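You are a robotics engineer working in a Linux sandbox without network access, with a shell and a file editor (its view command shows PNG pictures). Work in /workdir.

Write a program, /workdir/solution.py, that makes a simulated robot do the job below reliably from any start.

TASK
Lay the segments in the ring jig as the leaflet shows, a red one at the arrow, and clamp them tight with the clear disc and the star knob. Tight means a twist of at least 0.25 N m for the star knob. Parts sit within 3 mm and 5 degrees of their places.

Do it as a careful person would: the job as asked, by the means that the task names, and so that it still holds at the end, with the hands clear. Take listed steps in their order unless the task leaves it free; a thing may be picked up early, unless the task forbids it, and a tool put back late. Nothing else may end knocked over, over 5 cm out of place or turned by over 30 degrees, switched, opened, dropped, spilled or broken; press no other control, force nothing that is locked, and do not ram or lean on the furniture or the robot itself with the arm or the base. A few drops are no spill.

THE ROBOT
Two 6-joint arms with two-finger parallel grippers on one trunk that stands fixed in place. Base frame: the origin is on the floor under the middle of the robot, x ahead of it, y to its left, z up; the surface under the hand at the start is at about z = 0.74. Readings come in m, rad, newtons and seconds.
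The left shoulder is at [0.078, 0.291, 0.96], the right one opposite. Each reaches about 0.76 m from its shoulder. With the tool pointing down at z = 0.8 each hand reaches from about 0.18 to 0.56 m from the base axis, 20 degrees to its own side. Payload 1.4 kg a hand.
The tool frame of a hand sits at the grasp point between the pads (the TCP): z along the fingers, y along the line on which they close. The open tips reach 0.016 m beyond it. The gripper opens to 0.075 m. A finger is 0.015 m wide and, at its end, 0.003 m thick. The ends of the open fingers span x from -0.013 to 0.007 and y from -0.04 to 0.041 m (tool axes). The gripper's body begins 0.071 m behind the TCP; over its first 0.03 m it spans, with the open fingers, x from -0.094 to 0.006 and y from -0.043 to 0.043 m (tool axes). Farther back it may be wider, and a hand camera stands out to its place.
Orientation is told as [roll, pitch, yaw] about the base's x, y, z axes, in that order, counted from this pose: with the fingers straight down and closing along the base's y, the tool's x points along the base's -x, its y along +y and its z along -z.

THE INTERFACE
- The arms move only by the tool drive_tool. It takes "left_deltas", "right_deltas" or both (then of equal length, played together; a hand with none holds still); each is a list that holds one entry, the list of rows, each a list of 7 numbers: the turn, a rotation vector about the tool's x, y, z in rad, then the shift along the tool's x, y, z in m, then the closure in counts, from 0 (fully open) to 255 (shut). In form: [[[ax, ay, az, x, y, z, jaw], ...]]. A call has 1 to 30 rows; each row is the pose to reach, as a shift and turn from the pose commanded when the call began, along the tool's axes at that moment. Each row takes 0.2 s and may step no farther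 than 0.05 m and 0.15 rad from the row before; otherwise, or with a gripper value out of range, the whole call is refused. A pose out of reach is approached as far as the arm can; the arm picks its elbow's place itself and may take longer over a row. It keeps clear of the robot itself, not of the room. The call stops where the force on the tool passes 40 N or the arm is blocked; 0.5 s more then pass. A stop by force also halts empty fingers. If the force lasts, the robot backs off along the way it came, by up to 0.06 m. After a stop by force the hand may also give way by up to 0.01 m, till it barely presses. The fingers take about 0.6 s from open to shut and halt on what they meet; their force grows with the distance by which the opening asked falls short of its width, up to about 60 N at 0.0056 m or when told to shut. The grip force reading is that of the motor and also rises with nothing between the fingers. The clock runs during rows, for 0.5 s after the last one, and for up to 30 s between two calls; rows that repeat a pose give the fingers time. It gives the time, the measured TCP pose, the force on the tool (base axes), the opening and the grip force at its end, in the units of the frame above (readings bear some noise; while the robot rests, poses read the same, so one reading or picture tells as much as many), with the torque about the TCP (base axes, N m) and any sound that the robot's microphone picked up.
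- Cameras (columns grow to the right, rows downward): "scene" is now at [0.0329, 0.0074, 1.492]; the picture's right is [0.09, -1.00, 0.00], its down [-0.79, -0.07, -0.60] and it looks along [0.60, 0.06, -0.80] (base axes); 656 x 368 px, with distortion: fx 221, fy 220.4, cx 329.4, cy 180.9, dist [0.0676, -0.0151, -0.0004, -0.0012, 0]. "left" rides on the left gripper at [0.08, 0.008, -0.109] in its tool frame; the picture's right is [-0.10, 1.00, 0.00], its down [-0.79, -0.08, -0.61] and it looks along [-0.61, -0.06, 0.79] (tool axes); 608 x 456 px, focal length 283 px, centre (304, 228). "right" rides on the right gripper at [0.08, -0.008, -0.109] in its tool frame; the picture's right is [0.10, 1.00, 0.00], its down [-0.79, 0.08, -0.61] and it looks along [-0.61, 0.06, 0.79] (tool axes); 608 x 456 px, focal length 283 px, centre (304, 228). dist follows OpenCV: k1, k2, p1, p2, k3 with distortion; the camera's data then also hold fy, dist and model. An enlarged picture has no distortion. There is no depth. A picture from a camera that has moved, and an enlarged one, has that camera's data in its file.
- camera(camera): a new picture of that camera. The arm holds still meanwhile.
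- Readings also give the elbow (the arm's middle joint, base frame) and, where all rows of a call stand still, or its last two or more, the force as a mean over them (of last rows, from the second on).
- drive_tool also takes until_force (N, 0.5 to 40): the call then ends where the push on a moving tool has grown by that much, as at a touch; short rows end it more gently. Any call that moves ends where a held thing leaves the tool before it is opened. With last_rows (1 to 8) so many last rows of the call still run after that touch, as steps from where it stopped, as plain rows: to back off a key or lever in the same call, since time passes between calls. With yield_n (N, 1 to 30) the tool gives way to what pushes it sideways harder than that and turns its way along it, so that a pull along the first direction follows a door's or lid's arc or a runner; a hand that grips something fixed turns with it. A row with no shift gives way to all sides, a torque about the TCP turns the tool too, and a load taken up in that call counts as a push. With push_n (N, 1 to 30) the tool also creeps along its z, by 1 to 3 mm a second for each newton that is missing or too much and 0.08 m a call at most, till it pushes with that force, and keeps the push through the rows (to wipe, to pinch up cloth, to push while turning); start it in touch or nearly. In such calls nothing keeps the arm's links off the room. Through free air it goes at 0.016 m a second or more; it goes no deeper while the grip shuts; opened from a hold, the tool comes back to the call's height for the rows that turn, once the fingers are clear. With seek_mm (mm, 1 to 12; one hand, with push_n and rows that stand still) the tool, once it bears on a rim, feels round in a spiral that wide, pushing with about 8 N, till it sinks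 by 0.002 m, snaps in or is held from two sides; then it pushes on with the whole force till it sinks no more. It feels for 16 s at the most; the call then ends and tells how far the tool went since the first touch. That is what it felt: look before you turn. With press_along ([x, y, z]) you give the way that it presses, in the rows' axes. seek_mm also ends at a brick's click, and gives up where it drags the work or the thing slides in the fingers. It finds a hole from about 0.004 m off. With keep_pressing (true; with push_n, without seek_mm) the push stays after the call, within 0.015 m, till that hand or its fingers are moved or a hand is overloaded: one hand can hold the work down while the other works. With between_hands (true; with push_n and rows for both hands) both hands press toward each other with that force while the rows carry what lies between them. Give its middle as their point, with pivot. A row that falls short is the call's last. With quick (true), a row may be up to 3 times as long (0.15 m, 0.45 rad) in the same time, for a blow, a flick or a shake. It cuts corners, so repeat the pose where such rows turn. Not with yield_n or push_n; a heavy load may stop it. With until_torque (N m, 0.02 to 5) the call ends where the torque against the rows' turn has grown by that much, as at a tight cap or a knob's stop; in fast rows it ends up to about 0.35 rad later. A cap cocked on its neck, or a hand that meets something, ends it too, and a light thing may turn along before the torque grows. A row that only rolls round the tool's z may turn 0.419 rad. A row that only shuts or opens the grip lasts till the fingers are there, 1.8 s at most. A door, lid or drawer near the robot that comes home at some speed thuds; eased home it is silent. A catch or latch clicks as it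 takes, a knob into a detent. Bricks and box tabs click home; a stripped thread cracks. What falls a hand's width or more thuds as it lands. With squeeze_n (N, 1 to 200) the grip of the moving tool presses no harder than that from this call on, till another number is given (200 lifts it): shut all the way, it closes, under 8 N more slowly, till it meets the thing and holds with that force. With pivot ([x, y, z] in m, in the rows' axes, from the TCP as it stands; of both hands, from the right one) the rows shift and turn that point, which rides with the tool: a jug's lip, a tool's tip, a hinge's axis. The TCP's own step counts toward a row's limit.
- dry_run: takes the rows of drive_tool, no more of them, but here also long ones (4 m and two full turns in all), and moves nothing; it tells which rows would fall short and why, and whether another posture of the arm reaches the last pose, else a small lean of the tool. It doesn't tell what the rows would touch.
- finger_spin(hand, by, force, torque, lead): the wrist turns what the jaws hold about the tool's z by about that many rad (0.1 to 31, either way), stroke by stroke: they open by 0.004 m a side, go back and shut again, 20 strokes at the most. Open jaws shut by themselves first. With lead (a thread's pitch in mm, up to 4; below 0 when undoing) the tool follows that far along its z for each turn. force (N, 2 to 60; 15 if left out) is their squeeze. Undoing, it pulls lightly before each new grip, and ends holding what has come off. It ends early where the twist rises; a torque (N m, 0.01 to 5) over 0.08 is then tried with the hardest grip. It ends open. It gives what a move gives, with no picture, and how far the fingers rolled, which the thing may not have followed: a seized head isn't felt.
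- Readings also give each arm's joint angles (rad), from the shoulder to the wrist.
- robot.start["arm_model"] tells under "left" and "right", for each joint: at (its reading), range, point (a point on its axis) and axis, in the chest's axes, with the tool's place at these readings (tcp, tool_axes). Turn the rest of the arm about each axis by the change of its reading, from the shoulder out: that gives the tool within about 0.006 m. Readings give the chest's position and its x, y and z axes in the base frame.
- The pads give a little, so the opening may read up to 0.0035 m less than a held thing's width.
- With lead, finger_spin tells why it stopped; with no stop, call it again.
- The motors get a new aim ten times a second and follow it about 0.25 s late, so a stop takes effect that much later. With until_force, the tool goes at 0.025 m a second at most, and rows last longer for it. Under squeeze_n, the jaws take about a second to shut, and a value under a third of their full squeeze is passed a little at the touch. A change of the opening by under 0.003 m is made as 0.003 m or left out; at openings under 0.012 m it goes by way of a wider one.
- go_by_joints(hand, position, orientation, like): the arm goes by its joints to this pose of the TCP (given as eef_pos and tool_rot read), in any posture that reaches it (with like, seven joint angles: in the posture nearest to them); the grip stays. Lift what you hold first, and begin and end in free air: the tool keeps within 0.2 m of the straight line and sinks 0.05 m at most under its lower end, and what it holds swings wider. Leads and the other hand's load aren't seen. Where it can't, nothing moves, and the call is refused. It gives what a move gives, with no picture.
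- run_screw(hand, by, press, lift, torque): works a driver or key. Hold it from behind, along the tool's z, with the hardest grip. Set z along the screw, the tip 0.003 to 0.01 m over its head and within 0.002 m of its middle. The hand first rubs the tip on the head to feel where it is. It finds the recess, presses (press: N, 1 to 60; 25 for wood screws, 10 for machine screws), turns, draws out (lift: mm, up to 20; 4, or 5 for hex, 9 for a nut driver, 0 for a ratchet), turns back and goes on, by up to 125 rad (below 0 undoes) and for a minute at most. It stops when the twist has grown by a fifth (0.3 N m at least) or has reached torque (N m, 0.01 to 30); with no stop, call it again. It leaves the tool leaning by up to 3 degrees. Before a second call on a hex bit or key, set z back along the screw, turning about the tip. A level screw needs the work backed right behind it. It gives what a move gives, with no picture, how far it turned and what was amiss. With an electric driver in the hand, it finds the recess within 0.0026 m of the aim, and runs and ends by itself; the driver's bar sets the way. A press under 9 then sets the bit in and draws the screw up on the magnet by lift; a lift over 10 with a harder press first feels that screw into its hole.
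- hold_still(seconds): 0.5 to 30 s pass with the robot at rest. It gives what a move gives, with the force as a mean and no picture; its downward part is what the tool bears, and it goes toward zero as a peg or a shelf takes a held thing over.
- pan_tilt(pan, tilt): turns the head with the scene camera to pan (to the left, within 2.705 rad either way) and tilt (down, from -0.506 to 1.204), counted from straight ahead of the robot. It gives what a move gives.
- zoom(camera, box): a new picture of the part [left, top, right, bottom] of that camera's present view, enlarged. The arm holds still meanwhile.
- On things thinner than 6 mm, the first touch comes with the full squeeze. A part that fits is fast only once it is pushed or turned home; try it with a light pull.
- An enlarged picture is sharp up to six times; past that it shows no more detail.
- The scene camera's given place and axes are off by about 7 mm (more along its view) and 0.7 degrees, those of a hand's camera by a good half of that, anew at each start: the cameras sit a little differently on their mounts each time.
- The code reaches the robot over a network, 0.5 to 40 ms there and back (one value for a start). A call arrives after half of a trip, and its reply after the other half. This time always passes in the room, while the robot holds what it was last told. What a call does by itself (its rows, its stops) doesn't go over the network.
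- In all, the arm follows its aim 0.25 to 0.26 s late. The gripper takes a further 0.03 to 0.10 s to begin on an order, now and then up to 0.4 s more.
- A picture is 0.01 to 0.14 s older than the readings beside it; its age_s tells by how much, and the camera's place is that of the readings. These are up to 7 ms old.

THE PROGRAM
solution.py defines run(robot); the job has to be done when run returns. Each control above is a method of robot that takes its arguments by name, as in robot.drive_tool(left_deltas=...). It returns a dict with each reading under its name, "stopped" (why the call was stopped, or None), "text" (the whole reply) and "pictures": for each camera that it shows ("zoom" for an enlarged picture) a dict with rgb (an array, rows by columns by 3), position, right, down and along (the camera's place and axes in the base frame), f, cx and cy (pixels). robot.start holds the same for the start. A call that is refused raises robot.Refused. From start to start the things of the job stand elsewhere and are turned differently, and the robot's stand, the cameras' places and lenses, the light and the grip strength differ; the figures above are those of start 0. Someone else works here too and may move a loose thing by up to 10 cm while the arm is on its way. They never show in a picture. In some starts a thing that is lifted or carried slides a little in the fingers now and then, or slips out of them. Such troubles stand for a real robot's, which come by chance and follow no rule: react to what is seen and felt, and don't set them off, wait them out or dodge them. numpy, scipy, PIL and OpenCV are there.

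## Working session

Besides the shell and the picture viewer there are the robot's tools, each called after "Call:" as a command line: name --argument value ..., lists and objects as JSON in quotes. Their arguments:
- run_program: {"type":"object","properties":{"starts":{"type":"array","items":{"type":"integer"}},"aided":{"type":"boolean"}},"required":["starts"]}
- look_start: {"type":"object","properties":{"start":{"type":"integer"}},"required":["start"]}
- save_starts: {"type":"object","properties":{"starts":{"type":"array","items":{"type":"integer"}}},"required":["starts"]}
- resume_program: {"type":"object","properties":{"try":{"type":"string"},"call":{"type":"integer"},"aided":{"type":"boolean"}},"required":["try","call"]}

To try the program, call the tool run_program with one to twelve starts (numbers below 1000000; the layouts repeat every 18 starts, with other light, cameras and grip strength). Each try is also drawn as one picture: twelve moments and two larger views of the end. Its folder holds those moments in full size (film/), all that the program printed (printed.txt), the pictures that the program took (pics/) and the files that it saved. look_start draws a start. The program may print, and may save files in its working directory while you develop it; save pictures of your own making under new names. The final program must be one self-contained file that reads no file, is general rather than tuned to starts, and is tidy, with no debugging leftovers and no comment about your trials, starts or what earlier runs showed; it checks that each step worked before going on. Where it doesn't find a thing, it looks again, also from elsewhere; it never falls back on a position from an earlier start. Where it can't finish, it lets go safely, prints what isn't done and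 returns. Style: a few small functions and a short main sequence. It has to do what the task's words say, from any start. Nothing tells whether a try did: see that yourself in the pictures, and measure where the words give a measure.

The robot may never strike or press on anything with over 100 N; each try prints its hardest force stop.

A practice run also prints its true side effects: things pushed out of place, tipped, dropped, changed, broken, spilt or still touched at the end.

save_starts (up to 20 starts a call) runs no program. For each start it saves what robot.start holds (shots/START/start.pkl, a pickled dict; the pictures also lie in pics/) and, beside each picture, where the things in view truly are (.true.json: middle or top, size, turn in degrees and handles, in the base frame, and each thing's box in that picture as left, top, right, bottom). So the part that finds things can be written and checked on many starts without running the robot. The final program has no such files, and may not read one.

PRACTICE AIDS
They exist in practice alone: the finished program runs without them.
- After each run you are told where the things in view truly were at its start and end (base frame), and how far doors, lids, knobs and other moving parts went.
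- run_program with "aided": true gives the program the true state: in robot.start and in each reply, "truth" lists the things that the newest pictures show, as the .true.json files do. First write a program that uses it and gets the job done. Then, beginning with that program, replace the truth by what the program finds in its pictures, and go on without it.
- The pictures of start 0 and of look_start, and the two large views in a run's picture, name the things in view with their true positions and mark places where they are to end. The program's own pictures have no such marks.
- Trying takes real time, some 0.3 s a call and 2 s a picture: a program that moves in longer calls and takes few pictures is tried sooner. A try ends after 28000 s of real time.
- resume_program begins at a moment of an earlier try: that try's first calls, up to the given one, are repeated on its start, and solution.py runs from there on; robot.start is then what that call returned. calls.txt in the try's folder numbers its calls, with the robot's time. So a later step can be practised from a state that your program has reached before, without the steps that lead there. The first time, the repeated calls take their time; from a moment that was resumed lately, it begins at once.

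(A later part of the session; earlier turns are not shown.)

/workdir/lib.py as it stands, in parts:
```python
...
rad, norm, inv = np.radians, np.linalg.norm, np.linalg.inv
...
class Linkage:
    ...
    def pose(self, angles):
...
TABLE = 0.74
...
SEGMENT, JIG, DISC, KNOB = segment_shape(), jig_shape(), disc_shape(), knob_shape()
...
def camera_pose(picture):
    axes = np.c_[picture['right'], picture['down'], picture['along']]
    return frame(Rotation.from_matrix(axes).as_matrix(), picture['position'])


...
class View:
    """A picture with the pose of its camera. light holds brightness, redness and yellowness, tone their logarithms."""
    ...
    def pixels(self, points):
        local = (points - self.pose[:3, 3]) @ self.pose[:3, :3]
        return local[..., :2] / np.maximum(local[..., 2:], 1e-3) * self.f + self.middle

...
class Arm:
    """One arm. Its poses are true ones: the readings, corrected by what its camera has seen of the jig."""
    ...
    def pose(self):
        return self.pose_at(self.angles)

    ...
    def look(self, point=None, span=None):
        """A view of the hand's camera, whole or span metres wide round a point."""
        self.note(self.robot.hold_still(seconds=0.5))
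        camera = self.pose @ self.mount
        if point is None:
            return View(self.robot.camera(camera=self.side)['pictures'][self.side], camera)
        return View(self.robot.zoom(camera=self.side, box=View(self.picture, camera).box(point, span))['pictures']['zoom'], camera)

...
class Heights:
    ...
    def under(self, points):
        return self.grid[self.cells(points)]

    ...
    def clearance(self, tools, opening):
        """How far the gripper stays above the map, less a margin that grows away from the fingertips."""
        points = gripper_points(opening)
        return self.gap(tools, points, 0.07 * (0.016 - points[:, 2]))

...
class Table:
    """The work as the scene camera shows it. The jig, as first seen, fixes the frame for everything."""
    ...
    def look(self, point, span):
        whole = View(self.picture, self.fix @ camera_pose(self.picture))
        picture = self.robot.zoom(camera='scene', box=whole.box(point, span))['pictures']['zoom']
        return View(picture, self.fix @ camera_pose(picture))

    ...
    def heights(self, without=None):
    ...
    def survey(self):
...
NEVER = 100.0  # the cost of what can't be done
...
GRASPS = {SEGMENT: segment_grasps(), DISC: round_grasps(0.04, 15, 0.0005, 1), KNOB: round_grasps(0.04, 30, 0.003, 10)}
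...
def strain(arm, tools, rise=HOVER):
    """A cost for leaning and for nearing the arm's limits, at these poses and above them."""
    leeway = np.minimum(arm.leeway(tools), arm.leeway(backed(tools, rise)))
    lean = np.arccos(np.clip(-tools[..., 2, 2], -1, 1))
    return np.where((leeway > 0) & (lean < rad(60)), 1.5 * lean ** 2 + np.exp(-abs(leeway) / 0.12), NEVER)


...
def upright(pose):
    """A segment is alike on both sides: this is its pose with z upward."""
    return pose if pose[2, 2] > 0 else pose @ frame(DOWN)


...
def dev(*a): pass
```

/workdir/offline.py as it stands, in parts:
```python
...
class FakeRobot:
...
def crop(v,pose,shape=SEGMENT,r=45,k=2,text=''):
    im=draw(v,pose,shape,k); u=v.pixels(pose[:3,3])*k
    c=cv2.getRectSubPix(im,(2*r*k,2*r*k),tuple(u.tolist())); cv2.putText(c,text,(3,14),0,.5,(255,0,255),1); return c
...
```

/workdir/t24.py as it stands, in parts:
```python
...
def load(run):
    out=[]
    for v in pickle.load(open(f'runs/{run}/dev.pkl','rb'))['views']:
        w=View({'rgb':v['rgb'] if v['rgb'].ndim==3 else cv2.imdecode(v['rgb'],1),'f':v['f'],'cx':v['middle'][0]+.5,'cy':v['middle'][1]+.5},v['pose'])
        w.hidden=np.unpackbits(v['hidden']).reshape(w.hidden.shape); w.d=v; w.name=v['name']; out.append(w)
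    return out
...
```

```bash
cd /workdir; cat > lg.sh <<'E'
# condensed log
grep -v " hold \| jig \| cal \| laid \| take \| state\| topmost \| down \| stroke \| calibrated " runs/$1/dev.txt | sed 's/^\[\([0-9]*\) [0-9]*s\]/\1/; s/  */ /g; s/ d[0-9]*_[a-z]*.jpg//; s/survey filled \[.*\] loose/S/; s/[0-9]* \(grip\|place\|above\|seen\|move\) /\1 /; s/ width / /; s/ miss \[.*//' | cut -c1-${2:-90} | awk '/ S /{printf "\n"} {printf "%s| ", $0}'; echo
E
sh lg.sh 025_start19; sh lg.sh 025_start21
```

```text
90 S DKrrrdddpppppp | move r red at [0.411 0.045 0.768] cost 0.8 w 0.03 room 0.009 | grip r 0.0292| place r 1 0.05 | above r [ 0.4 0.3 13.4] | seen r [2.3 0.4 5.5] | above r [ 1. -0.6 14. ] | seen r [ 3. -0.7 5.5] | above r [ 0.1 -0.5 12. ] | seen r [ 1.2 -0.2 5.6] | above r [ 0.9 -0.2 12.5] | seen r [-0.7 -0.7 -0.5] | 
150 S DKrrdddpppppp | move r red at [ 0.478 -0.018 0.768] cost 1.1 w 0.03 room 0.009 | grip r 0.0292| place r 0 0.32 | above r [-0.8 0.2 12.2] | seen r [-0.7 0.2 -0.4] | 
181 S DKrdddpppppp | move r red at [ 0.57 -0.085 0.768] cost 3.1 w 0.03 room 0.009 | grip r 0.0292| place r 0 100.00 | 
204 S DKdddppppppr | move r red at [0.32 0.006 0.75 ] cost 0.7 w 0.03 room 0.009 | grip r 0.0292| place r 2 0.06 | above r [ 1.3 -0.6 14.1] | seen r [-0.2 0.7 2.3] | 
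238 S DKdddpppppp | move r dark at [ 0.411 -0.019 0.768] cost 0.7 w 0.03 room 0.009 | grip r 0.0288| place r 0 0.05 | above r [-0.2 0.8 11.1] | seen r [-1.4 0.6 -0.6] | 
266 S DKddpppppp | move l dark at [0.456 0.166 0.754] cost 4.5 w 0.03 room 0.009 | grip l 0.0292| place l 0 100.00 | 
289 S DKdppppppd | move r dark at [0.328 0.013 0.75 ] cost 0.7 w 0.03 room 0.009 | grip r 0.0292| place r 1 0.05 | above r [1.2 0.4 9.8] | seen r [0.9 0.4 0.1] | 
324 S DKdpppppp | move l dark at [0.604 0.033 0.754] cost 5.0 w 0.03 room 0.009 | grip l 0.0292| place l 0 100.00 | 
346 S DKppppppd | move r dark at [ 0.419 -0.069 0.768] cost 0.6 w 0.03 room 0.009 | grip r 0.0292| place r 2 0.02 | above r [-0.5 -0.4 11.9] | seen r [-0.3 0.5 -0.1] | 
377 S DKpppppp | move r pale at [ 0.354 -0.062 0.75 ] cost 0.6 w 0.03 room 0.009 | grip r 0.0292| place r 5 0.00 | above r [ 0.4 -0.9 11.4] | seen r [-0. 0.2 1.3] | 
408 S DKppppp | move r pale at [ 0.499 -0.08 0.768] cost 0.8 w 0.03 room 0.009 | grip r 0.0292| place r 5 100.00 | 
430 S DKppppp | move r pale at [ 0.319 -0.007 0.75 ] cost 0.7 w 0.03 room 0.009 | grip r 0.0292| place r 4 0.02 | above r [ 2. -1.1 9.6] | seen r [0.6 0.7 5.4] | above r [ 0.4 -0.1 12.4] | seen r [-0.5 0.7 -0.7] | 
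472 S DKpppp | move r pale at [0.477 0.046 0.768] cost 1.7 w 0.03 room 0.009 | grip r 0.0288| place r 1 0.38 | above r [-1.5 0.5 12.6] | seen r [-1. -0.3 -0.8] | 
502 S DKppp | move r pale at [ 0.571 -0.025 0.768] cost 2.0 w 0.03 room 0.009 | grip r 0.0292| place r 3 0.68 | above r [ 0.6 0.2 11.6] | seen r [ 1.2 0.4 -0.3] | 
530 S DKpp | move l pale at [0.561 0.154 0.764] cost 3.1 w 0.03 room 0.009 | grip l 0.0292| place l 1 100.00 | 
551 S DKpp | move r pale at [ 0.424 -0.053 0.768] cost 0.6 w 0.03 room 0.009 | grip r 0.0292| place r 0 0.00 | above r [ 1.7 -2.1 14.7] | seen r [-0.3 0.3 7.7] | above r [ 1. -1.3 12.9] | seen r [-0.6 0.7 4.6] | above r [ 1.7 -2.1 14.9] | seen r [-0.1 0.3 7.7] | above r [ 2. -2.3 15.6] | seen r [-3.1 -0.7 20.5] | 611 TROUBLE the part does not go into its seat | 
616 S DKp | place r 0 0.00 | above r [ 1.5 -2.7 16. ] | seen r [-0.1 -0.8 9.8] | above r [ 0.2 0.7 13.1] | seen r [-0.8 0.6 -1. ] | 
651 S DKp | move l pale at [0.349 0.093 0.755] cost 15.5 w 0.02 room 0.009 | grip l 0.0191| place l 0 100.00 | 
672 S DKp | move r pale at [ 0.42 -0.008 0.768] cost 0.7 w 0.03 room 0.009 | grip r 0.0292| place r 2 0.08 | above r [-0.9 -0.3 13. ] | seen r [ 0.1 -0.1 0.3] | 
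702 S DK | move r disc at [ 0.448 -0.591 0.769] cost 0.1 w 0.04 room 0.009 | grip r 0.0392| place r 5 0.03 | above r [ 1.5 1.2 38.1] | seen r [ 0.8 -0. 21.4] | seen r [ 0.1 -0.4 1.2] | 
737 S K | move r knob at [ 0.478 -0.439 0.77 ] cost 0.1 w 0.04 room 0.009 | grip r 0.0407| place r 3 0.04 | above r [-0.8 0.4 10. ] | seen r [ 0.1 0.6 -0.6] | 
769 S | 1036 tight r 223 [0.1, 0.17, 0.18, 0.19, 0.28, 0.45, 0.51, 0.67] 0.06 | 
1043 S | 

87 S KDrrrdddpppppp | move r red at [0.487 0.02 0.768] cost 1.4 w 0.03 room 0.009 | grip r 0.0292| place r 0 0.19 | above r [ 0.3 -0.9 10.6] | seen r [ 1.7 -0.6 6.1] | above r [-1.1 -0.4 12.7] | seen r [-0.9 -0.5 0.8] | 
128 S KDrrdddpppppp | move r red at [0.437 0.096 0.768] cost 1.5 w 0.03 room 0.009 | grip r 0.0291| place r 1 0.37 | above r [-0.3 -0.8 13.2] | seen r [-0.3 -0.1 -0.2] | 
158 S KDrdddpppppp | move l red at [ 0.569 -0.033 0.768] cost 3.0 w 0.03 room 0.009 | grip l 0.0291| place l 2 1.10 | above l [ 1. -1.2 11.8] | seen l [-0. 0.9 -0.2] | 
187 S KDdddpppppp | move r dark at [0.437 0.031 0.768] cost 0.8 w 0.03 room 0.009 | grip r 0.0291| place r 0 0.03 | above r [-0. 1.1 12.5] | seen r [-0.2 -0.1 -1. ] | 
214 S KDddpppppp | move l dark at [0.593 0.138 0.768] cost 2.8 w 0.03 room 0.009 | grip l 0.0292| place l 0 100.00 | 
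235 S KDdppppppd | move r dark at [ 0.335 -0.003 0.75 ] cost 0.7 w 0.03 room 0.009 | grip r 0.0291| place r 2 0.02 | above r [-0.5 0.1 10.7] | seen r [-0.5 0.1 -0.4] | 
262 S KDdpppppp | move l dark at [0.491 0.215 0.754] cost 5.3 w 0.03 room 0.006 | grip l 0.0291| place l 0 100.00 | 
284 S KDppppppd | move r dark at [ 0.342 -0.002 0.75 ] cost 0.8 w 0.03 room 0.009 | grip r 0.0291| place r 1 0.10 | above r [-0.1 -1.5 12.7] | seen r [-0. -0.5 0.3] | 
314 S KDpppppp | move r pale at [ 0.437 -0.033 0.768] cost 0.7 w 0.03 room 0.009 | grip r 0.0291| place r 0 0.01 | above r [ 1.4 -2.8 16.2] | seen r [-1. -0.5 8.3] | above r [ 0.8 -0. 11.4] | seen r [-0.2 0.5 3.2] | 
354 S KDpppppp | move r pale at [ 0.427 -0.223 0.791] cost 0.7 w 0.03 room 0.009 | 358 TROUBLE the part lies otherwise than it seemed | 
363 S KDpppppp | move r pale at [ 0.435 -0.228 0.775] cost 0.8 w 0.03 room 0.009 | grip r 0.0291| place r 0 0.06 | above r [ 2.2 0.2 11. ] | seen r [-0.7 0.1 1. ] | 
391 S KDppppp | move r pale at [ 0.503 -0.033 0.768] cost 1.0 w 0.03 room 0.009 | grip r 0.0291| place r 1 0.17 | above r [ 0.9 -0.5 11.8] | seen r [ 1.5 -0.4 6. ] | above r [-0.4 1.2 12.3] | seen r [-0.9 -0.7 1.5] | 
430 S KDpppp | move l pale at [0.503 0.096 0.768] cost 2.1 w 0.03 room 0.009 | grip l 0.0292| place l 0 100.00 | 
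451 S KDpppp | move r pale at [ 0.336 -0.005 0.75 ] cost 0.6 w 0.03 room 0.009 | grip r 0.0292| place r 5 0.01 | above r [ 0.3 0.9 12.5] | seen r [-0.3 0.6 -0. ] | 
478 S KDppp | move l pale at [0.556 0.055 0.768] cost 2.6 w 0.03 room 0.009 | grip l 0.0291| place l 0 100.00 | 
499 S KDppp | move r pale at [ 0.335 -0.004 0.75 ] cost 0.7 w 0.03 room 0.009 | grip r 0.0291| place r 4 0.06 | above r [ 0.7 0.3 10.7] | seen r [0.3 0.7 2. ] | 
529 S KDpp | move l pale at [0.436 0.228 0.754] cost 4.6 w 0.03 room 0.009 | grip l 0.0291| place l 0 100.00 | 
550 S KDpp | move r pale at [ 0.348 -0.004 0.75 ] cost 0.7 w 0.03 room 0.009 | grip r 0.0292| place r 3 0.08 | above r [-1.1 0.1 13.5] | seen r [0. 0.1 1.1] | 
580 S KDp | move l pale at [0.593 0.232 0.755] cost 5.7 w 0.02 room 0.009 | grip l 0.0192| place l 0 100.00 | 590 TROUBLE there is noplace to put the segment | 
595 S KD | place l 0 100.00 | 597 TROUBLE there is noplace to put the segment | 
599 S KD | place l 0 100.00 | 601 TROUBLE there is noplace to put the segment | 
603 S KD | place l 0 100.00 | 605 TROUBLE there is noplace to put the segment | 
607 S KD | place l 0 100.00 | 609 TROUBLE there is noplace to put the segment | 
```

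```bash
cd /workdir; sh lg.sh 025_start24; sh lg.sh 025_start29
```

```text
91 S KDrrrdddpppppp | move r red at [0.485 0.04 0.768] cost 1.9 w 0.03 room 0.009 | grip r 0.0290| place r 1 100.25 | 
113 S KDrrdddppppppr | move r red at [ 0.305 -0.112 0.75 ] cost 0.6 w 0.03 room 0.009 | grip r 0.0290| place r 2 0.01 | above r [-0.6 0.5 13. ] | seen r [ 0.6 0.4 -0.5] | 
140 S KDrrdddpppppp | move r red at [ 0.548 -0.027 0.768] cost 4.4 w 0.038 room 0.009 | grip r 0.0362| place r 0 100.00 | 
161 S KDrdddppppppr | move r red at [0.32 0.023 0.75 ] cost 0.6 w 0.03 room 0.009 | grip r 0.0290| place r 1 0.03 | above r [ 0.2 -0.4 13.1] | seen r [-2.3 -1.3 6.1] | above r [-1.3 -0.8 12.6] | seen r [ 0.5 -0.3 0.2] | 
198 S KDrdddpppppp | move l red at [0.364 0.153 0.755] cost 5.8 w 0.02 room 0.009 | grip l 0.0190| place l 0 100.00 | 
219 S KDdddppppppr | move r red at [0.323 0.035 0.75 ] cost 0.7 w 0.03 room 0.009 | grip r 0.0291| place r 0 0.09 | above r [ 0.9 -0.2 13.9] | seen r [-0.2 0.3 0.9] | 
249 S KDdddpppppp | move r dark at [0.406 0.049 0.768] cost 0.9 w 0.03 room 0.009 | grip r 0.0291| place r 1 0.06 | above r [ 0.8 0.6 12.1] | seen r [ 0.8 0.3 -0.8] | 
278 S KDddpppppp | move l dark at [0.491 0.168 0.768] cost 2.2 w 0.03 room 0.009 | grip l 0.0291| place l 1 100.00 | 
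299 S KDdppppppd | move r dark at [0.317 0.021 0.75 ] cost 0.7 w 0.03 room 0.009 | grip r 0.0291| place r 0 0.11 | above r [ 0.3 1. 12.9] | seen r [0.1 2. 5.9] | above r [-1.4 -0.2 12.4] | seen r [1.7 0.8 5.9] | above r [-0.2 0.3 13.2] | seen r [-0.2 0.1 0.3] | 
350 S KDdpppppp | move l dark at [0.617 0.113 0.754] cost 4.6 w 0.03 room 0.009 | grip l 0.0291| place l 0 100.00 | 
372 S KDppppppd | move r dark at [ 0.294 -0.095 0.75 ] cost 1.1 w 0.03 room 0.009 | grip r 0.0291| place r 2 0.60 | above r [-0.7 -0.5 12.6] | seen r [0.8 0.4 7.1] | above r [-0.4 -0.3 12.9] | seen r [-0.4 -0.1 0.7] | 
409 S KDpppppp | move r pale at [ 0.336 -0.044 0.75 ] cost 0.6 w 0.03 room 0.009 | grip r 0.0291| place r 4 100.00 | 
430 S KDpppppp | move r pale at [ 0.32 -0.006 0.75 ] cost 0.6 w 0.03 room 0.009 | grip r 0.0290| place r 4 100.00 | 
451 S KDpppppp | move r pale at [ 0.32 -0.008 0.75 ] cost 0.6 w 0.03 room 0.009 | grip r 0.0290| place r 2 0.01 | above r [-0.2 -0.3 12.2] | seen r [0.4 0.1 2.6] | 
478 S KDppppp | move r pale at [ 0.482 -0.024 0.768] cost 1.1 w 0.03 room 0.009 | grip r 0.0290| place r 4 0.18 | above r [-0.8 -1.2 11.7] | seen r [ 0.1 0.2 -0.2] | 
509 S KDpppp | move l pale at [0.401 0.187 0.768] cost 2.3 w 0.03 room 0.009 | grip l 0.0291| place l 2 100.00 | 
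530 S KDpppp | move r pale at [ 0.318 -0.004 0.75 ] cost 0.7 w 0.03 room 0.009 | grip r 0.0291| place r 1 0.06 | above r [-1.1 1. 12. ] | seen r [-0.5 -0.3 3. ] | 
561 S KDppp | move l pale at [0.488 0.104 0.768] cost 2.3 w 0.03 room 0.009 | grip l 0.0290| place l 1 100.00 | 
585 S KDppp | move r pale at [ 0.32 -0.007 0.75 ] cost 0.6 w 0.03 room 0.009 | grip r 0.0291| place r 3 0.01 | above r [-0.9 0.1 11.6] | seen r [ 0. 0.4 -0.6] | 
613 S KDpp | move l pale at [0.579 0.035 0.768] cost 4.2 w 0.03 room 0.009 | grip l 0.0291| place l 1 100.00 | 
634 S KDpp | move r pale at [ 0.321 -0.011 0.75 ] cost 0.7 w 0.03 room 0.009 | grip r 0.0290| place r 5 0.06 | above r [ 1.6 1.5 12.4] | seen r [-0.4 -0. -0.6] | 
666 S KDp | move l pale at [0.55 0.238 0.754] cost 15.6 w 0.02 room 0.009 | grip l 0.0192| place l 0 100.00 | 676 TROUBLE there is noplace to put the segment | 
681 S KD | place l 0 100.00 | 683 TROUBLE there is noplace to put the segment | 
685 S KD | place l 0 100.00 | 687 TROUBLE there is noplace to put the segment | 
689 S KD | place l 0 100.00 | 691 TROUBLE there is noplace to put the segment | 
693 S KD | place l 0 100.00 | 695 TROUBLE there is noplace to put the segment | 

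92 S KDrrrdddpppppp | move l red at [0.431 0.261 0.768] cost 0.7 w 0.03 room 0.009 | grip l 0.0289| place l 0 0.15 | above l [ 0. 1.1 13.4] | seen l [-0.1 0.5 1.4] | 
125 S KDrrdddpppppp | move l red at [0.494 0.193 0.768] cost 1.2 w 0.03 room 0.009 | grip l 0.0289| place l 2 0.44 | above l [ 0.5 -0.8 11.5] | seen l [-0.1 0.2 1.2] | 
156 S KDrdddpppppp | move l red at [0.543 0.101 0.768] cost 12.3 w 0.03 room 0.009 | grip l 0.0292| place l 0 100.00 | 
177 S KDdddppppppr | move r red at [0.29 0.1 0.75] cost 2.0 w 0.03 room 0.009 | grip r 0.0289| place r 1 0.37 | above r [ 0.7 0.7 12. ] | seen r [ 0. -0.2 0.2] | 
206 S KDdddpppppp | move l dark at [0.428 0.196 0.768] cost 0.7 w 0.03 room 0.009 | grip l 0.0290| place l 2 0.09 | above l [ 0.5 0.5 12.7] | seen l [-0.6 -0.3 0.3] | 
233 S KDddpppppp | move l dark at [0.563 0.254 0.768] cost 2.5 w 0.03 room 0.009 | grip l 0.0292| place l 2 100.00 | 
254 S KDdppppppd | move r dark at [ 0.322 -0.005 0.75 ] cost 0.7 w 0.03 room 0.009 | grip r 0.0290| place r 0 0.03 | above r [ 4.5 -2.5 9.9] | seen r [0.1 0.1 9.2] | above r [ 1.3 0.1 13.1] | seen r [-0.8 -0.6 -0.3] | 
296 S KDdpppppp | move l dark at [0.502 0.384 0.755] cost 15.4 w 0.02 room 0.009 | grip l 0.0191| place l 0 100.00 | 308 TROUBLE there is noplace to put the segment | 310 REPLY drive_tool stopped in row 8 (left hand): the held thing left the tool; the comma| 310 TROUBLE the left arm stopped short: stopped in row 8 (left hand): the held thing left | 
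316 S KDpppppdp | move l dark at [0.471 0.259 0.773] cost 15.6 w 0.02 room 0.009 | grip l 0.0191| place l 0 100.00 | 
337 S KDppppppd | move r dark at [0.324 0.006 0.75 ] cost 11.9 w 0.03 room 0.009 | grip r 0.0292| place r 0 100.00 | 
360 S KDppppppd | move r dark at [ 0.322 -0.095 0.75 ] cost 2.0 w 0.03 room 0.009 | grip r 0.0289| place r 1 0.99 | above r [-0.5 -1.3 12.9] | seen r [ 0.1 -0.6 0.3] | 
393 S KDpppppp | move l pale at [0.359 0.102 0.75 ] cost 0.6 w 0.03 room 0.009 | grip l 0.0290| place l 5 0.04 | above l [ 0.2 -0.5 11.3] | seen l [-0.5 0.1 -0.3] | 
420 S KDppppp | move l pale at [0.491 0.129 0.768] cost 0.9 w 0.03 room 0.009 | grip l 0.0292| place l 4 0.20 | above l [-1.3 -0.7 12.7] | seen l [-1.4 0.6 1. ] | 
451 S KDpppp | move l pale at [0.42 0.34 0.768] cost 1.0 w 0.03 room 0.009 | grip l 0.0290| place l 0 0.27 | above l [-2. 3.5 19.7] | seen l [-0.2 -0.2 0.9] | 
482 S KDppp | move l pale at [0.523 0.241 0.768] cost 2.5 w 0.03 room 0.009 | grip l 0.0292| place l 1 1.15 | above l [-0.7 -0.2 11.8] | seen l [-1. -0. 1.3] | 
511 S KDpp | move l pale at [0.579 0.195 0.768] cost 3.4 w 0.03 room 0.009 | grip l 0.0290| place l 3 1.06 | above l [ 0.7 0.4 13. ] | seen l [-0.2 0.7 1.9] | 
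541 S KDp | move l pale at [0.566 0.318 0.768] cost 12.7 w 0.03 room 0.009 | grip l 0.0292| place l 0 100.00 | 
562 S KDp | move l pale at [0.337 0.084 0.75 ] cost 11.9 w 0.03 room 0.009 | grip l 0.0292| place l 0 100.00 | 
583 S KDp | move l pale at [0.337 0.085 0.75 ] cost 11.9 w 0.03 room 0.009 | grip l 0.0292| place l 0 100.00 | 
604 S KDp | move l pale at [0.334 0.085 0.75 ] cost 11.9 w 0.03 room 0.009 | grip l 0.0292| place l 0 100.00 | 
625 S KDp | move l pale at [0.338 0.084 0.75 ] cost 11.9 w 0.03 room 0.009 | grip l 0.0290| place l 0 100.00 | 
646 S KDp | move l pale at [0.336 0.085 0.75 ] cost 11.9 w 0.03 room 0.009 | grip l 0.0292| place l 0 100.00 | 
667 S KDp | move l pale at [0.337 0.084 0.75 ] cost 11.9 w 0.03 room 0.009 | grip l 0.0292| place l 0 100.00 | 
689 S KDp | move l pale at [0.336 0.086 0.75 ] cost 11.9 w 0.03 room 0.009 | grip l 0.0292| place l 0 100.00 | 
710 S KDp | move l pale at [0.339 0.084 0.75 ] cost 11.9 w 0.03 room 0.009 | grip l 0.0290| place l 0 100.00 | 
733 S KDp | move l pale at [0.333 0.088 0.75 ] cost 11.9 w 0.03 room 0.009 | grip l 0.0292| place l 0 100.00 | 
754 S KDp | move l pale at [0.338 0.084 0.75 ] cost 11.9 w 0.03 room 0.009 | grip l 0.0292| place l 0 100.00 | 
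775 S KDp | move l pale at [0.336 0.084 0.75 ] cost 11.9 w 0.03 room 0.009 | grip l 0.0292| place l 0 100.00 | 
796 S KDp | move l pale at [0.338 0.084 0.75 ] cost 11.9 w 0.03 room 0.009 | grip l 0.0290| place l 0 100.00 | 
817 S KDp | move l pale at [0.335 0.085 0.75 ] cost 11.9 w 0.03 room 0.009 | grip l 0.0292| place l 0 100.00 | 
838 S KDp | move l pale at [0.338 0.085 0.75 ] cost 11.9 w 0.03 room 0.009 | grip l 0.0292| place l 0 100.00 | 
860 S KDp | move l pale at [0.335 0.087 0.75 ] cost 11.9 w 0.03 room 0.009 | grip l 0.0290| place l 0 100.00 | 
881 S KDp | move l pale at [0.335 0.087 0.75 ] cost 11.9 w 0.03 room 0.009 | grip l 0.0292| place l 0 100.00 | 
902 S KDp | move l pale at [0.335 0.086 0.75 ] cost 11.9 w 0.03 room 0.009 | grip l 0.0292| place l 0 100.00 | 
923 S KDp | move l pale at [0.337 0.086 0.75 ] cost 11.9 w 0.03 room 0.009 | grip l 0.0292| place l 0 100.00 | 
944 S KDp | move l pale at [0.337 0.083 0.75 ] cost 11.9 w 0.03 room 0.009 | grip l 0.0292| place l 0 100.00 | 
965 S KDp | move l pale at [0.334 0.086 0.75 ] cost 11.9 w 0.03 room 0.009 | grip l 0.0292| place l 0 100.00 | 
987 S KDp | move l pale at [0.337 0.084 0.75 ] cost 11.9 w 0.03 room 0.009 | grip l 0.0292| place l 0 100.00 | 
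1008 S KDp | move l pale at [0.337 0.085 0.75 ] cost 11.9 w 0.03 room 0.009 | grip l 0.0292| place l 0 100.00 | 
1029 S KDp | move l pale at [0.338 0.084 0.75 ] cost 11.9 w 0.03 room 0.009 | grip l 0.0290| place l 0 100.00 | 
1050 S KDp | move l pale at [0.332 0.089 0.75 ] cost 11.9 w 0.03 room 0.009 | grip l 0.0292| place l 0 100.00 | 
1071 S KDp | move l pale at [0.337 0.083 0.75 ] cost 11.9 w 0.03 room 0.009 | grip l 0.0292| place l 0 100.00 | 
1092 S KDp | move l pale at [0.337 0.084 0.75 ] cost 11.9 w 0.03 room 0.009 | grip l 0.0292| place l 0 100.00 | 
1113 S KDp | move l pale at [0.335 0.086 0.75 ] cost 11.9 w 0.03 room 0.009 | grip l 0.0292| place l 0 100.00 | 
1134 S KDp | move l pale at [0.337 0.083 0.75 ] cost 11.9 w 0.03 room 0.009 | grip l 0.0292| place l 0 100.00 | 
1155 S KDp | move l pale at [0.335 0.086 0.75 ] cost 11.9 w 0.03 room 0.009 | grip l 0.0292| place l 0 100.00 | 
1176 S KDp | move l pale at [0.338 0.084 0.75 ] cost 11.9 w 0.03 room 0.009 | grip l 0.0292| place l 0 100.00 | 
1197 S KDp | move l pale at [0.338 0.085 0.75 ] cost 11.9 w 0.03 room 0.009 | grip l 0.0290| place l 0 100.00 | 
1219 S KDp | move l pale at [0.338 0.084 0.75 ] cost 11.9 w 0.03 room 0.009 | grip l 0.0292| place l 0 100.00 | 
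1241 S KDp | move l pale at [0.337 0.085 0.75 ] cost 11.9 w 0.03 room 0.009 | grip l 0.0292| place l 0 100.00 | 
1262 S KDp | move l pale at [0.339 0.084 0.75 ] cost 11.9 w 0.03 room 0.009 | grip l 0.0292| place l 0 100.00 | 
1283 S KDp | move l pale at [0.337 0.085 0.75 ] cost 11.9 w 0.03 room 0.009 | grip l 0.0292| place l 0 100.00 | 
1304 S KDp | move l pale at [0.336 0.085 0.75 ] cost 11.9 w 0.03 room 0.009 | grip l 0.0292| place l 0 100.00 | 
1325 S KDp | move l pale at [0.338 0.084 0.75 ] cost 11.9 w 0.03 room 0.009 | grip l 0.0290| place l 0 100.00 | 1337 REPLY drive_tool stopped in row 4 (left hand): the held thing left the tool; the comm| 1337 TROUBLE the left arm stopped short: stopped in row 4 (left hand): the held thing left| 
1343 S KDp | move l pale at [ 0.228 -0.037 0.75 ] cost 14.1 w 0.03 room 0.009 | grip l 0.0290| place l 0 100.00 | 1355 REPLY drive_tool stopped in row 6 (left hand): the held thing left the tool; the comm| 1355 TROUBLE the left arm stopped short: stopped in row 6 (left hand): the held thing left| 
1360 S KD | 1360 TROUBLE no part can be taken | 
1362 S KD | 1362 TROUBLE no part can be taken | 
1364 S KD | 1364 TROUBLE no part can be taken | 
```

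```bash
cd /workdir; grep -n "^\[\(29[6-9]\|30[0-9]\|31[0-9]\|132[5-9]\|13[3-6][0-9]\) " runs/025_start29/dev.txt | cut -c1-200; sed -n '305,312p;1330,1340p;1350,1357p' runs/025_start29/calls.txt | cut -c1-200
```

```text
133:[296 392s] topmost  [('disc', 0.23, array([ 0. ,  0.2, 53.9])), ('knob', 0.25, array([-0. , -0.3, 98.8]))] 
134:[296 392s] laid  redereeerede [0.9  0.34 0.84 0.35 0.88 0.4  0.36 0.4  0.89 0.43 0.85 0.41] [0.4 1.  0.8 0.5 0.5 0.1 1.4 0.8 0.6 1.1 0.3 2.7] d069_laid.jpg
135:[296 392s] survey  filled [0, 2, 4, 8, 10] loose KDdpppppp 
136:[296 392s] move l dark at [0.502 0.384 0.755] cost 15.4 w 0.02 room 0.009 
137:[300 397s] take l 0.79 off [0.9 1.6 2.8] 1.2deg d070_take.jpg
138:[305 408s] grip l width 0.0191 miss [-0.5 -0.4 -1.2] 
139:[308 411s] hold l 0.78 moved [-0.9 -0.3 -1.3] 0.5deg d071_hold.jpg
140:[308 411s] place l 0 100.00 
141:[308 411s] TROUBLE  there is no place to put the segment 
142:[310 415s] REPLY drive_tool stopped in row 8 (left hand): the held thing left the tool; the commanded pose is now the measured one []
143:[310 415s] TROUBLE  the left arm stopped short: stopped in row 8 (left hand): the held thing left the tool; the commanded pose is now the measured one 
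144:[313 417s] state
145:[315 417s] topmost  [('disc', 0.24, array([-0. ,  0.1, 48.2])), ('knob', 0.26, array([-0. , -0.3, 99. ]))] 
146:[315 417s] laid  redereeerede [0.9  0.35 0.84 0.32 0.88 0.4  0.36 0.44 0.89 0.39 0.85 0.4 ] [0.4 0.9 0.8 0.5 0.5 0.1 1.4 1.2 0.7 1.1 0.3 2.6] d072_laid.jpg
147:[316 417s] survey  filled [0, 2, 4, 8, 10] loose KDpppppdp 
148:[316 417s] move l dark at [0.471 0.259 0.773] cost 15.6 w 0.02 room 0.009 
600:[1325 1652s] survey  filled [0, 1, 2, 3, 4, 6, 7, 8, 9, 10, 11] loose KDp 
601:[1325 1652s] move l pale at [0.338 0.084 0.75 ] cost 11.9 w 0.03 room 0.009 
602:[1329 1658s] take l 0.81 off [-1.2  0.6  0.9] 0.9deg d238_take.jpg
603:[1332 1663s] grip l width 0.0290 miss [ 0.5 -0.6  0. ] 
604:[1335 1665s] hold l 0.67 moved [-0.8 -0.4  0.5] 1.5deg d239_hold.jpg
605:[1335 1665s] place l 0 100.00 
606:[1337 1668s] REPLY drive_tool stopped in row 4 (left hand): the held thing left the tool; the commanded pose is now the measured one []
607:[1337 1668s] TROUBLE  the left arm stopped short: stopped in row 4 (left hand): the held thing left the tool; the commanded pose is now the measured one 
608:[1340 1672s] state
609:[1342 1672s] topmost  [('disc', 0.25, array([ 0. ,  0.1, 45.5])), ('knob', 0.25, array([ 0. ,  0.1, 68.3]))] 
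610:[1342 1672s] laid  rpdpredprpdp [0.91 0.86 0.82 0.86 0.9  0.42 0.72 0.88 0.92 0.91 0.85 0.87] [0.5 0.8 0.5 0.9 0.5 1.1 0.6 1.  0.7 0.3 0.6 0.2] d240_laid.jpg
611:[1343 1672s] survey  filled [0, 1, 2, 3, 4, 6, 7, 8, 9, 10, 11] loose KDp 
612:[1343 1672s] move l pale at [ 0.228 -0.037  0.75 ] cost 14.1 w 0.03 room 0.009 
613:[1347 1679s] take l 0.88 off [-3.1  0.5  2.7] 3.5deg d241_take.jpg
614:[1351 1687s] grip l width 0.0290 miss [ 2.  -2.9 -1.4] 
615:[1354 1690s] hold l 0.66 moved [ 0.6 -0.4  1.9] 10.9deg d242_hold.jpg
616:[1354 1690s] place l 0 100.00 
617:[1355 1691s] REPLY drive_tool stopped in row 6 (left hand): the held thing left the tool; the commanded pose is now the measured one []
618:[1355 1691s] TROUBLE  the left arm stopped short: stopped in row 6 (left hand): the held thing left the tool; the commanded pose is now the measured one 
619:[1358 1696s] state
620:[1360 1696s] topmost  [('disc', 0.26, array([-0. ,  0. , 48.1])), ('knob', 0.25, array([-0. ,  0.1, 68.5]))] 
621:[1360 1696s] laid  rpdpredprpdp [0.91 0.86 0.81 0.86 0.9  0.43 0.74 0.88 0.92 0.91 0.85 0.87] [0.5 0.8 0.5 0.9 0.5 1.1 0.5 1.  0.7 0.3 0.6 0.2] d243_laid.jpg
622:[1360 1696s] survey  filled [0, 1, 2, 3, 4, 6, 7, 8, 9, 10, 11] loose KD 
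623:[1360 1696s] TROUBLE  no part can be taken 
624:[1360 1696s] state
625:[1362 1696s] topmost  [('disc', 0.24, array([ 0. ,  0.1, 62. ])), ('knob', 0.25, array([-0. ,  0.1, 68.4]))] 
626:[1362 1696s] laid  rpdpredprpdp [0.91 0.86 0.81 0.86 0.9  0.43 0.75 0.88 0.92 0.9  0.85 0.87] [0.5 0.8 0.5 0.9 0.5 1.1 0.6 1.  0.7 0.3 0.6 0.2] d244_laid.jpg
627:[1362 1696s] survey  filled [0, 1, 2, 3, 4, 6, 7, 8, 9, 10, 11] loose KD 
628:[1362 1696s] TROUBLE  no part can be taken 
629:[1362 1696s] state
630:[1364 1696s] topmost  [('disc', 0.25, array([ 0. ,  0.1, 46.1])), ('knob', 0.25, array([ 0. , -0. , 68.5]))] 
631:[1364 1696s] laid  rpdpredprpdp [0.91 0.86 0.82 0.86 0.9  0.44 0.74 0.88 0.92 0.91 0.85 0.87] [0.5 0.8 0.5 0.9 0.5 1.1 0.6 1.  0.7 0.3 0.6 0.2] d245_laid.jpg
632:[1364 1696s] survey  filled [0, 1, 2, 3, 4, 6, 7, 8, 9, 10, 11] loose KD 
633:[1364 1696s] TROUBLE  no part can be taken 
305 408.4 s drive_tool
306 410.0 s drive_tool
307 411.0 s hold_still
308 411.0 s zoom
309 412.4 s drive_tool
310 414.7 s drive_tool
311 415.6 s drive_tool
312 416.4 s drive_tool
1330 1660.5 s drive_tool
1331 1661.7 s drive_tool
1332 1662.6 s drive_tool
1333 1664.1 s drive_tool
1334 1665.1 s hold_still
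1335 1665.1 s zoom
1336 1666.3 s drive_tool
1337 1667.5 s drive_tool
1338 1669.0 s drive_tool
1339 1671.1 s drive_tool
1340 1671.8 s go_by_joints
1350 1686.1 s drive_tool
1351 1687.0 s drive_tool
1352 1688.5 s drive_tool
1353 1689.5 s hold_still
1354 1689.5 s zoom
1355 1691.2 s drive_tool
1356 1692.1 s drive_tool
1357 1695.0 s drive_tool
```

View /workdir/runs/025_start29/film.png

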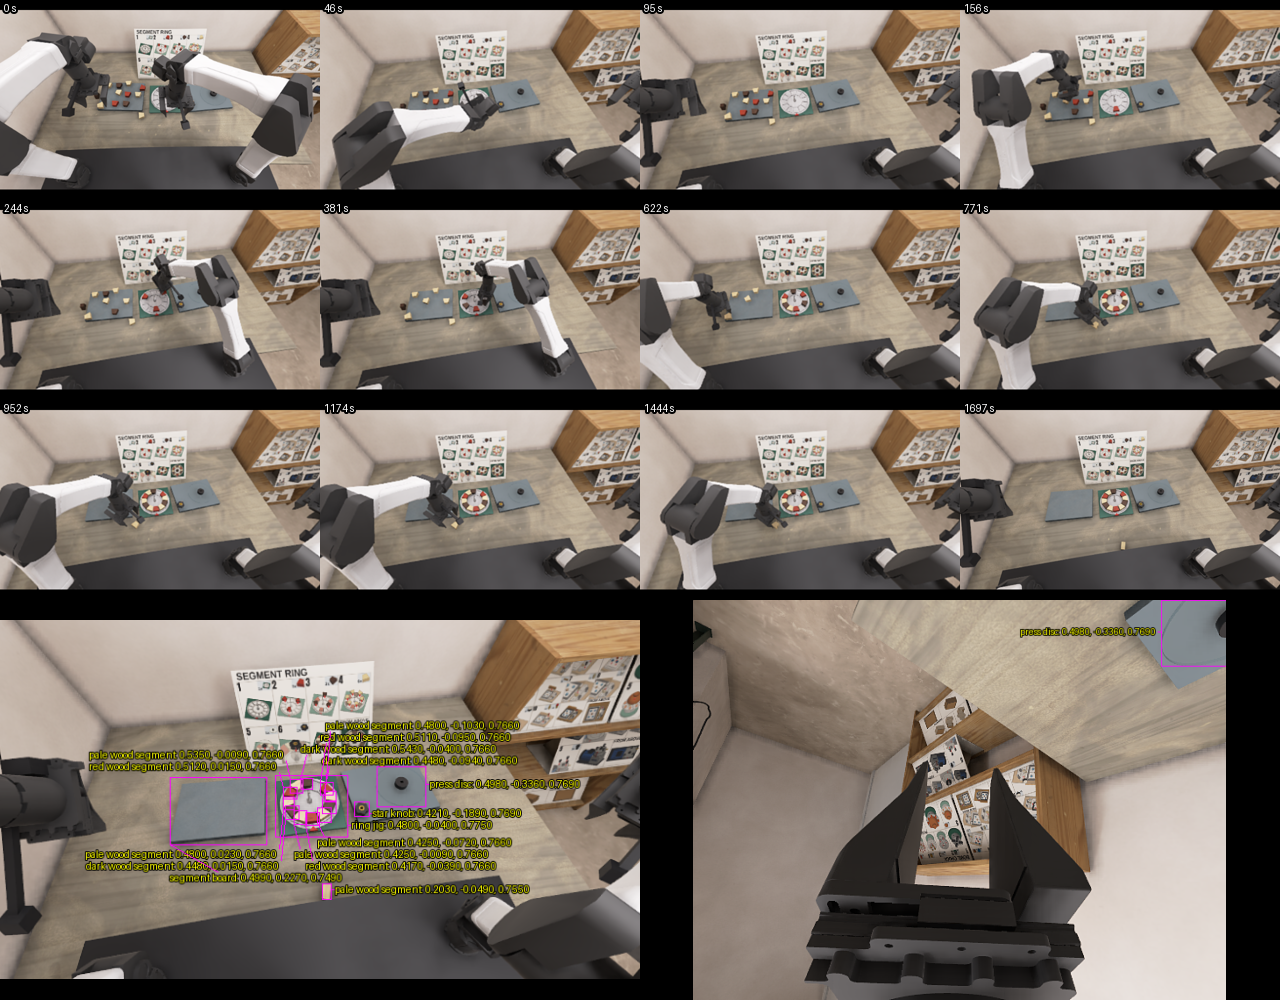

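```bash
cd /workdir; cat > t39.py <<'E'
from lib import *
import pickle,sys
np.set_printoptions(precision=1,suppress=True,linewidth=220)
for run in sys.argv[1:]:
    L=pickle.load(open(f'runs/{run}/dev.pkl','rb'))['LOG']
    i=0; stats=[]
    while i<len(L):
        if L[i][0]!='settle': i+=1; continue
        j=i
        while j<len(L) and L[j][0]=='settle' and np.allclose(L[j][3],L[i][3]): j+=1
        errs=[norm((l[4]-l[3])[:3,3]*[1,1,.5])*1e3 for l in L[i:j]]; stats.append((j-i,errs[0],errs[-1]))
        if errs[-1]>2.5:
            print(run,i,L[i][1],'goal',L[i][5].round(2).tolist(),'pos',L[i][3][:3,3].round(3).tolist())
            for l in L[i:j]: print('    err',(l[4]-l[3])[:3,3]*1e3,'dq',(l[6]-l[5])*1e3,'aim-q',(l[7]-l[6])*1e3)
        i=j
    s=np.array(stats); print(run,len(s),'tries',np.bincount(s[:,0].astype(int)),'first',np.percentile(s[:,1],[50,90]),'last',np.percentile(s[:,2],[50,90,100]))
E
python3 t39.py 025_start19 025_start21 025_start24 025_start29 | cut -c1-170 | head -90
```

```text
025_start19 168 right goal [-0.03, 0.61, 1.57, 0.93, -0.01, 1.04] pos [0.413, -0.276, 0.791]
    err [-1.7  0.4 -1.2] dq [-1.   0.5  6.2 -3.  -4.5  0.9] aim-q [-6.7 13.8 -6.1 -2.4 -0.7 -5.9]
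    err [4.3 0.2 8.1] dq [  1.  -15.  -14.9  16.6   0.9   2.6] aim-q [ -8.3  29.   12.5 -20.8  -4.2  -7.9]
    err [ 2.3 -0.8  7.8] dq [ -1.9 -17.5  -8.4  15.4  -0.2  -5.2] aim-q [ -5.8  35.6   9.9 -23.7  -3.5  -1.1]
    err [2.7 0.3 7.7] dq [  0.9 -13.4 -14.6  21.2  -0.3  -1.4] aim-q [ -7.8  35.5  19.5 -33.4  -3.4  -2.8]
025_start19 54 tries [ 0 18 13  9 14] first [1.5 3.2] last [1.  1.9 4.7]
025_start21 38 tries [ 0 23 11  1  3] first [1.3 2.4] last [0.9 2.  2.1]
025_start24 42 tries [ 0 26  8  5  3] first [1.2 2.6] last [0.8 1.6 1.8]
025_start29 108 left goal [-0.78, 1.08, 0.68, 1.13, 0.09, 0.27] pos [0.418, -0.072, 0.794]
    err [ 1.2 -0.4  1.7] dq [  1.7  -8.5  10.4 -11.3   1.9  -0.6] aim-q [-8.8 21.4 -6.1  1.4 -7.6 -3.3]
    err [ 1.9 -2.4  6.4] dq [ -1.3  -7.4 -10.5   5.4  -1.9   1.1] aim-q [ -6.5  23.7  10.8 -11.3  -4.6  -4.8]
    err [-1.1  2.4 -5.4] dq [ 1.   8.   5.5 -2.2 -2.   0.2] aim-q [-8.3 11.3 -1.3 -5.9 -3.7 -4.4]
    err [ 2.1 -1.7  7. ] dq [  0.9 -10.4  -6.8   4.4   1.1   0.3] aim-q [ -8.6  26.4   8.8 -11.6  -6.   -4.6]
025_start29 72 tries [ 0 49 11  7  5] first [1.4 2.8] last [1.1 1.9 4.4]
```

```bash
cd /workdir; cat > t40.py <<'E'
from offline import *
np.set_printoptions(precision=3,suppress=True,linewidth=190)
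start=pickle.load(open('shots/0/start.pkl','rb'))
class R: start=start
d=pickle.load(open('runs/010_start32/data.pkl','rb')); r=FakeRobot(d); T=Table(r); T.dev=[]; T.survey()
arms=[Arm(R,x) for x in('left','right')]
p=max(T.loose,key=lambda p:p.pose[0,3]); print(p.kind,p.pose)
print([x for x in json.load(open(glob.glob('shots/14/pics/*scene.true.json')[0])) if x['tilt']>100])
v=T.look(p.pose[:3,3],.3); c=crop(v,p.pose,r=70,k=4); c0=cv2.getRectSubPix(cv2.resize(v.rgb[...,::-1],None,fx=4,fy=4,interpolation=cv2.INTER_CUBIC),(560,560),tuple((v.pixels(p.pose[:3,3])*4).tolist()))
cv2.imwrite('v/a.png',np.hstack([c0,c]))
H=T.heights(p); print(H.under(np.array([[x,p.pose[1,3],0] for x in np.arange(.59,.68,.005)])))
print(p.corners, H.under(p.corners))
p.pose=upright(p.pose)
for a in arms:
    g,w,c=GRASPS[SEGMENT]; t=p.pose@g; s=strain(a,t); ok=s<NEVER
    for wi in np.unique(w):
        m=ok&(w==wi)
        if m.any():
            cl=H.clearance(t[m],wi+.007); i=cl.argmax(); print(a.side,wi,m.sum(),cl.max(),t[m][i][:3,2],s[m][i])
        else: print(a.side,wi,'none')
E
python3 t40.py
```

```text
pale [[ 0.288 -0.648 -0.705  0.633]
 [ 0.958  0.201  0.207 -0.026]
 [ 0.008 -0.735  0.678  0.758]
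 [ 0.     0.     0.     1.   ]]Traceback (most recent call last):
  File "/workdir/t40.py", line 8, in <module>
    print([x for x in json.load(open(glob.glob('shots/14/pics/*scene.true.json')[0])) if x['tilt']>100])
                                                                                         ~^^^^^^^^
TypeError: string indices must be integers, not 'str'
```

View /workdir/v/a.png

```text
The path /workdir/v/a.png does not exist. Please provide a valid path.
```

```bash
cd /workdir; sed -i "s/\[0\])) if x\['tilt'\]/[0]))['things'] if x['tilt']/" t40.py; python3 t40.py
```

```text
pale [[ 0.288 -0.648 -0.705  0.633]
 [ 0.958  0.201  0.207 -0.026]
 [ 0.008 -0.735  0.678  0.758]
 [ 0.     0.     0.     1.   ]]
[{'name': 'pale wood segment', 'centre': [0.624, -0.038, 0.758], 'size': [0.038, 0.03, 0.02], 'yaw': -107.0, 'tilt': 131, 'foot_top_z': [0.74, 0.776], 'box': [322, 159, 333, 168]}]
[0.758 0.74  0.74  0.74  0.74  0.74  0.74  0.74  0.74  0.74  0.74  0.74  0.746 0.753 0.759 0.766 0.773 0.78  0.786]
[[ 0.622 -0.003  0.754]
 [ 0.611 -0.039  0.754]
 [ 0.633 -0.037  0.776]
 [ 0.639 -0.016  0.776]
 [ 0.636 -0.007  0.74 ]
 [ 0.625 -0.043  0.74 ]
 [ 0.647 -0.041  0.762]
 [ 0.653 -0.021  0.762]] [0.74 0.74 0.74 0.74 0.74 0.74 0.74 0.75]
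left 0.02 none
left 0.03 216 -0.0013717565623468206 [ 0.607 -0.447 -0.657] 1.1024661680447991
left 0.038 28 -0.024000526947642643 [ 0.615 -0.178 -0.768] 1.4471020762709288
right 0.02 none
right 0.03 60 -0.004392098939439409 [ 0.762  0.176 -0.624] 1.2246136194015982
right 0.038 22 -0.04196002670237896 [ 0.705 -0.207 -0.678] 1.1723458059165557
```

View /workdir/v/a.png

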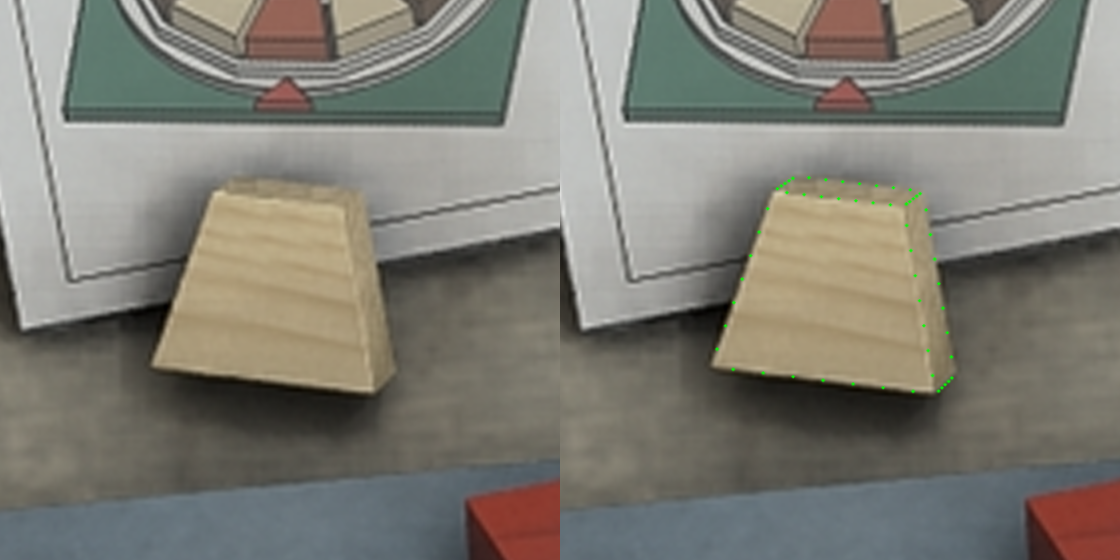

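```bash
cd /workdir; cat > t41.py <<'E'
from offline import *
np.set_printoptions(precision=3,suppress=True,linewidth=190)
ims=[]
for s in (19,24,32,35):
    d=pickle.load(open(f'runs/010_start{s}/data.pkl','rb')); r=FakeRobot(d); T=Table(r); T.survey()
    v=T.look(np.array([.46,T.jig[1,3],TABLE]),1.25); im=v.rgb[...,::-1].copy()
    for x in (.15,.2,.25,.65,.7,.75,.8):
        cv2.polylines(im,[v.pixels(np.array([[x,y,TABLE] for y in(-1,.7)])).astype(int)],False,(0,255,0) if x in(.2,.7) else (255,0,0),1)
    for y in (-.8,-.6,.4,.6):
        cv2.polylines(im,[v.pixels(np.array([[x,y,TABLE] for x in(.1,.9)])).astype(int)],False,(0,0,255),1)
    w=View(d['whole'],T.fix@camera_pose(d['whole'])); ims.append(np.hstack([im,d['whole']['rgb'][...,::-1]]))
cv2.imwrite('v/a.png',np.vstack(ims))
E
python3 t41.py
```

```text
Traceback (most recent call last):
  File "/workdir/t41.py", line 11, in <module>
    w=View(d['whole'],T.fix@camera_pose(d['whole'])); ims.append(np.hstack([im,d['whole']['rgb'][...,::-1]]))
                                                                 ~~~~~~~~~^^^^^^^^^^^^^^^^^^^^^^^^^^^^^^^^^^
ValueError: all the input array dimensions except for the concatenation axis must match exactly, but along dimension 0, the array at index 0 has size 373 and the array at index 1 has size 368
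```

View /workdir/v/a.png

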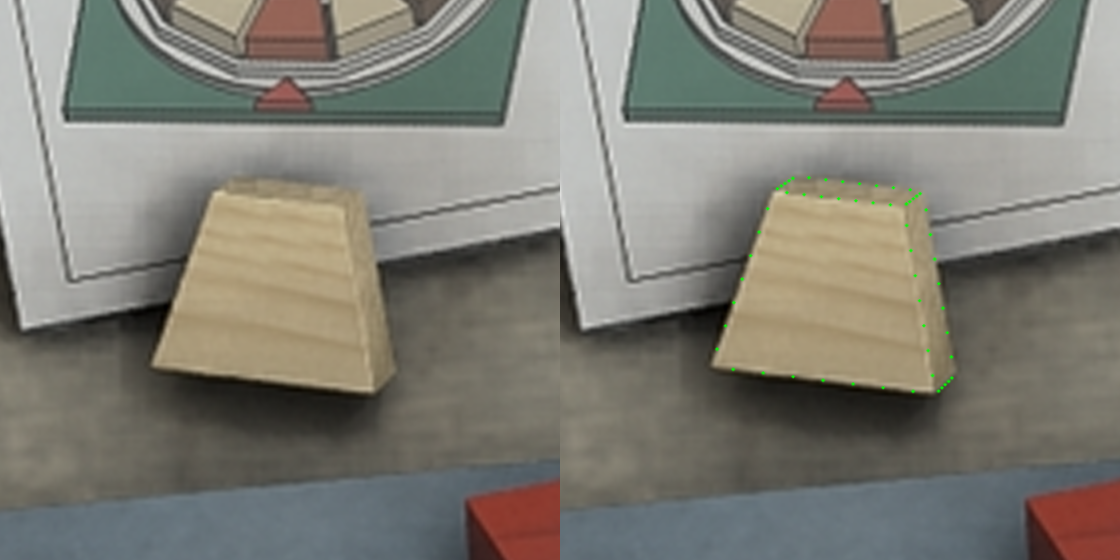

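```bash
cd /workdir; sed -i "s/np.hstack(\[im,/np.hstack([cv2.resize(im,(656,368)),/" t41.py; python3 t41.py
```

```text
(no output)
```

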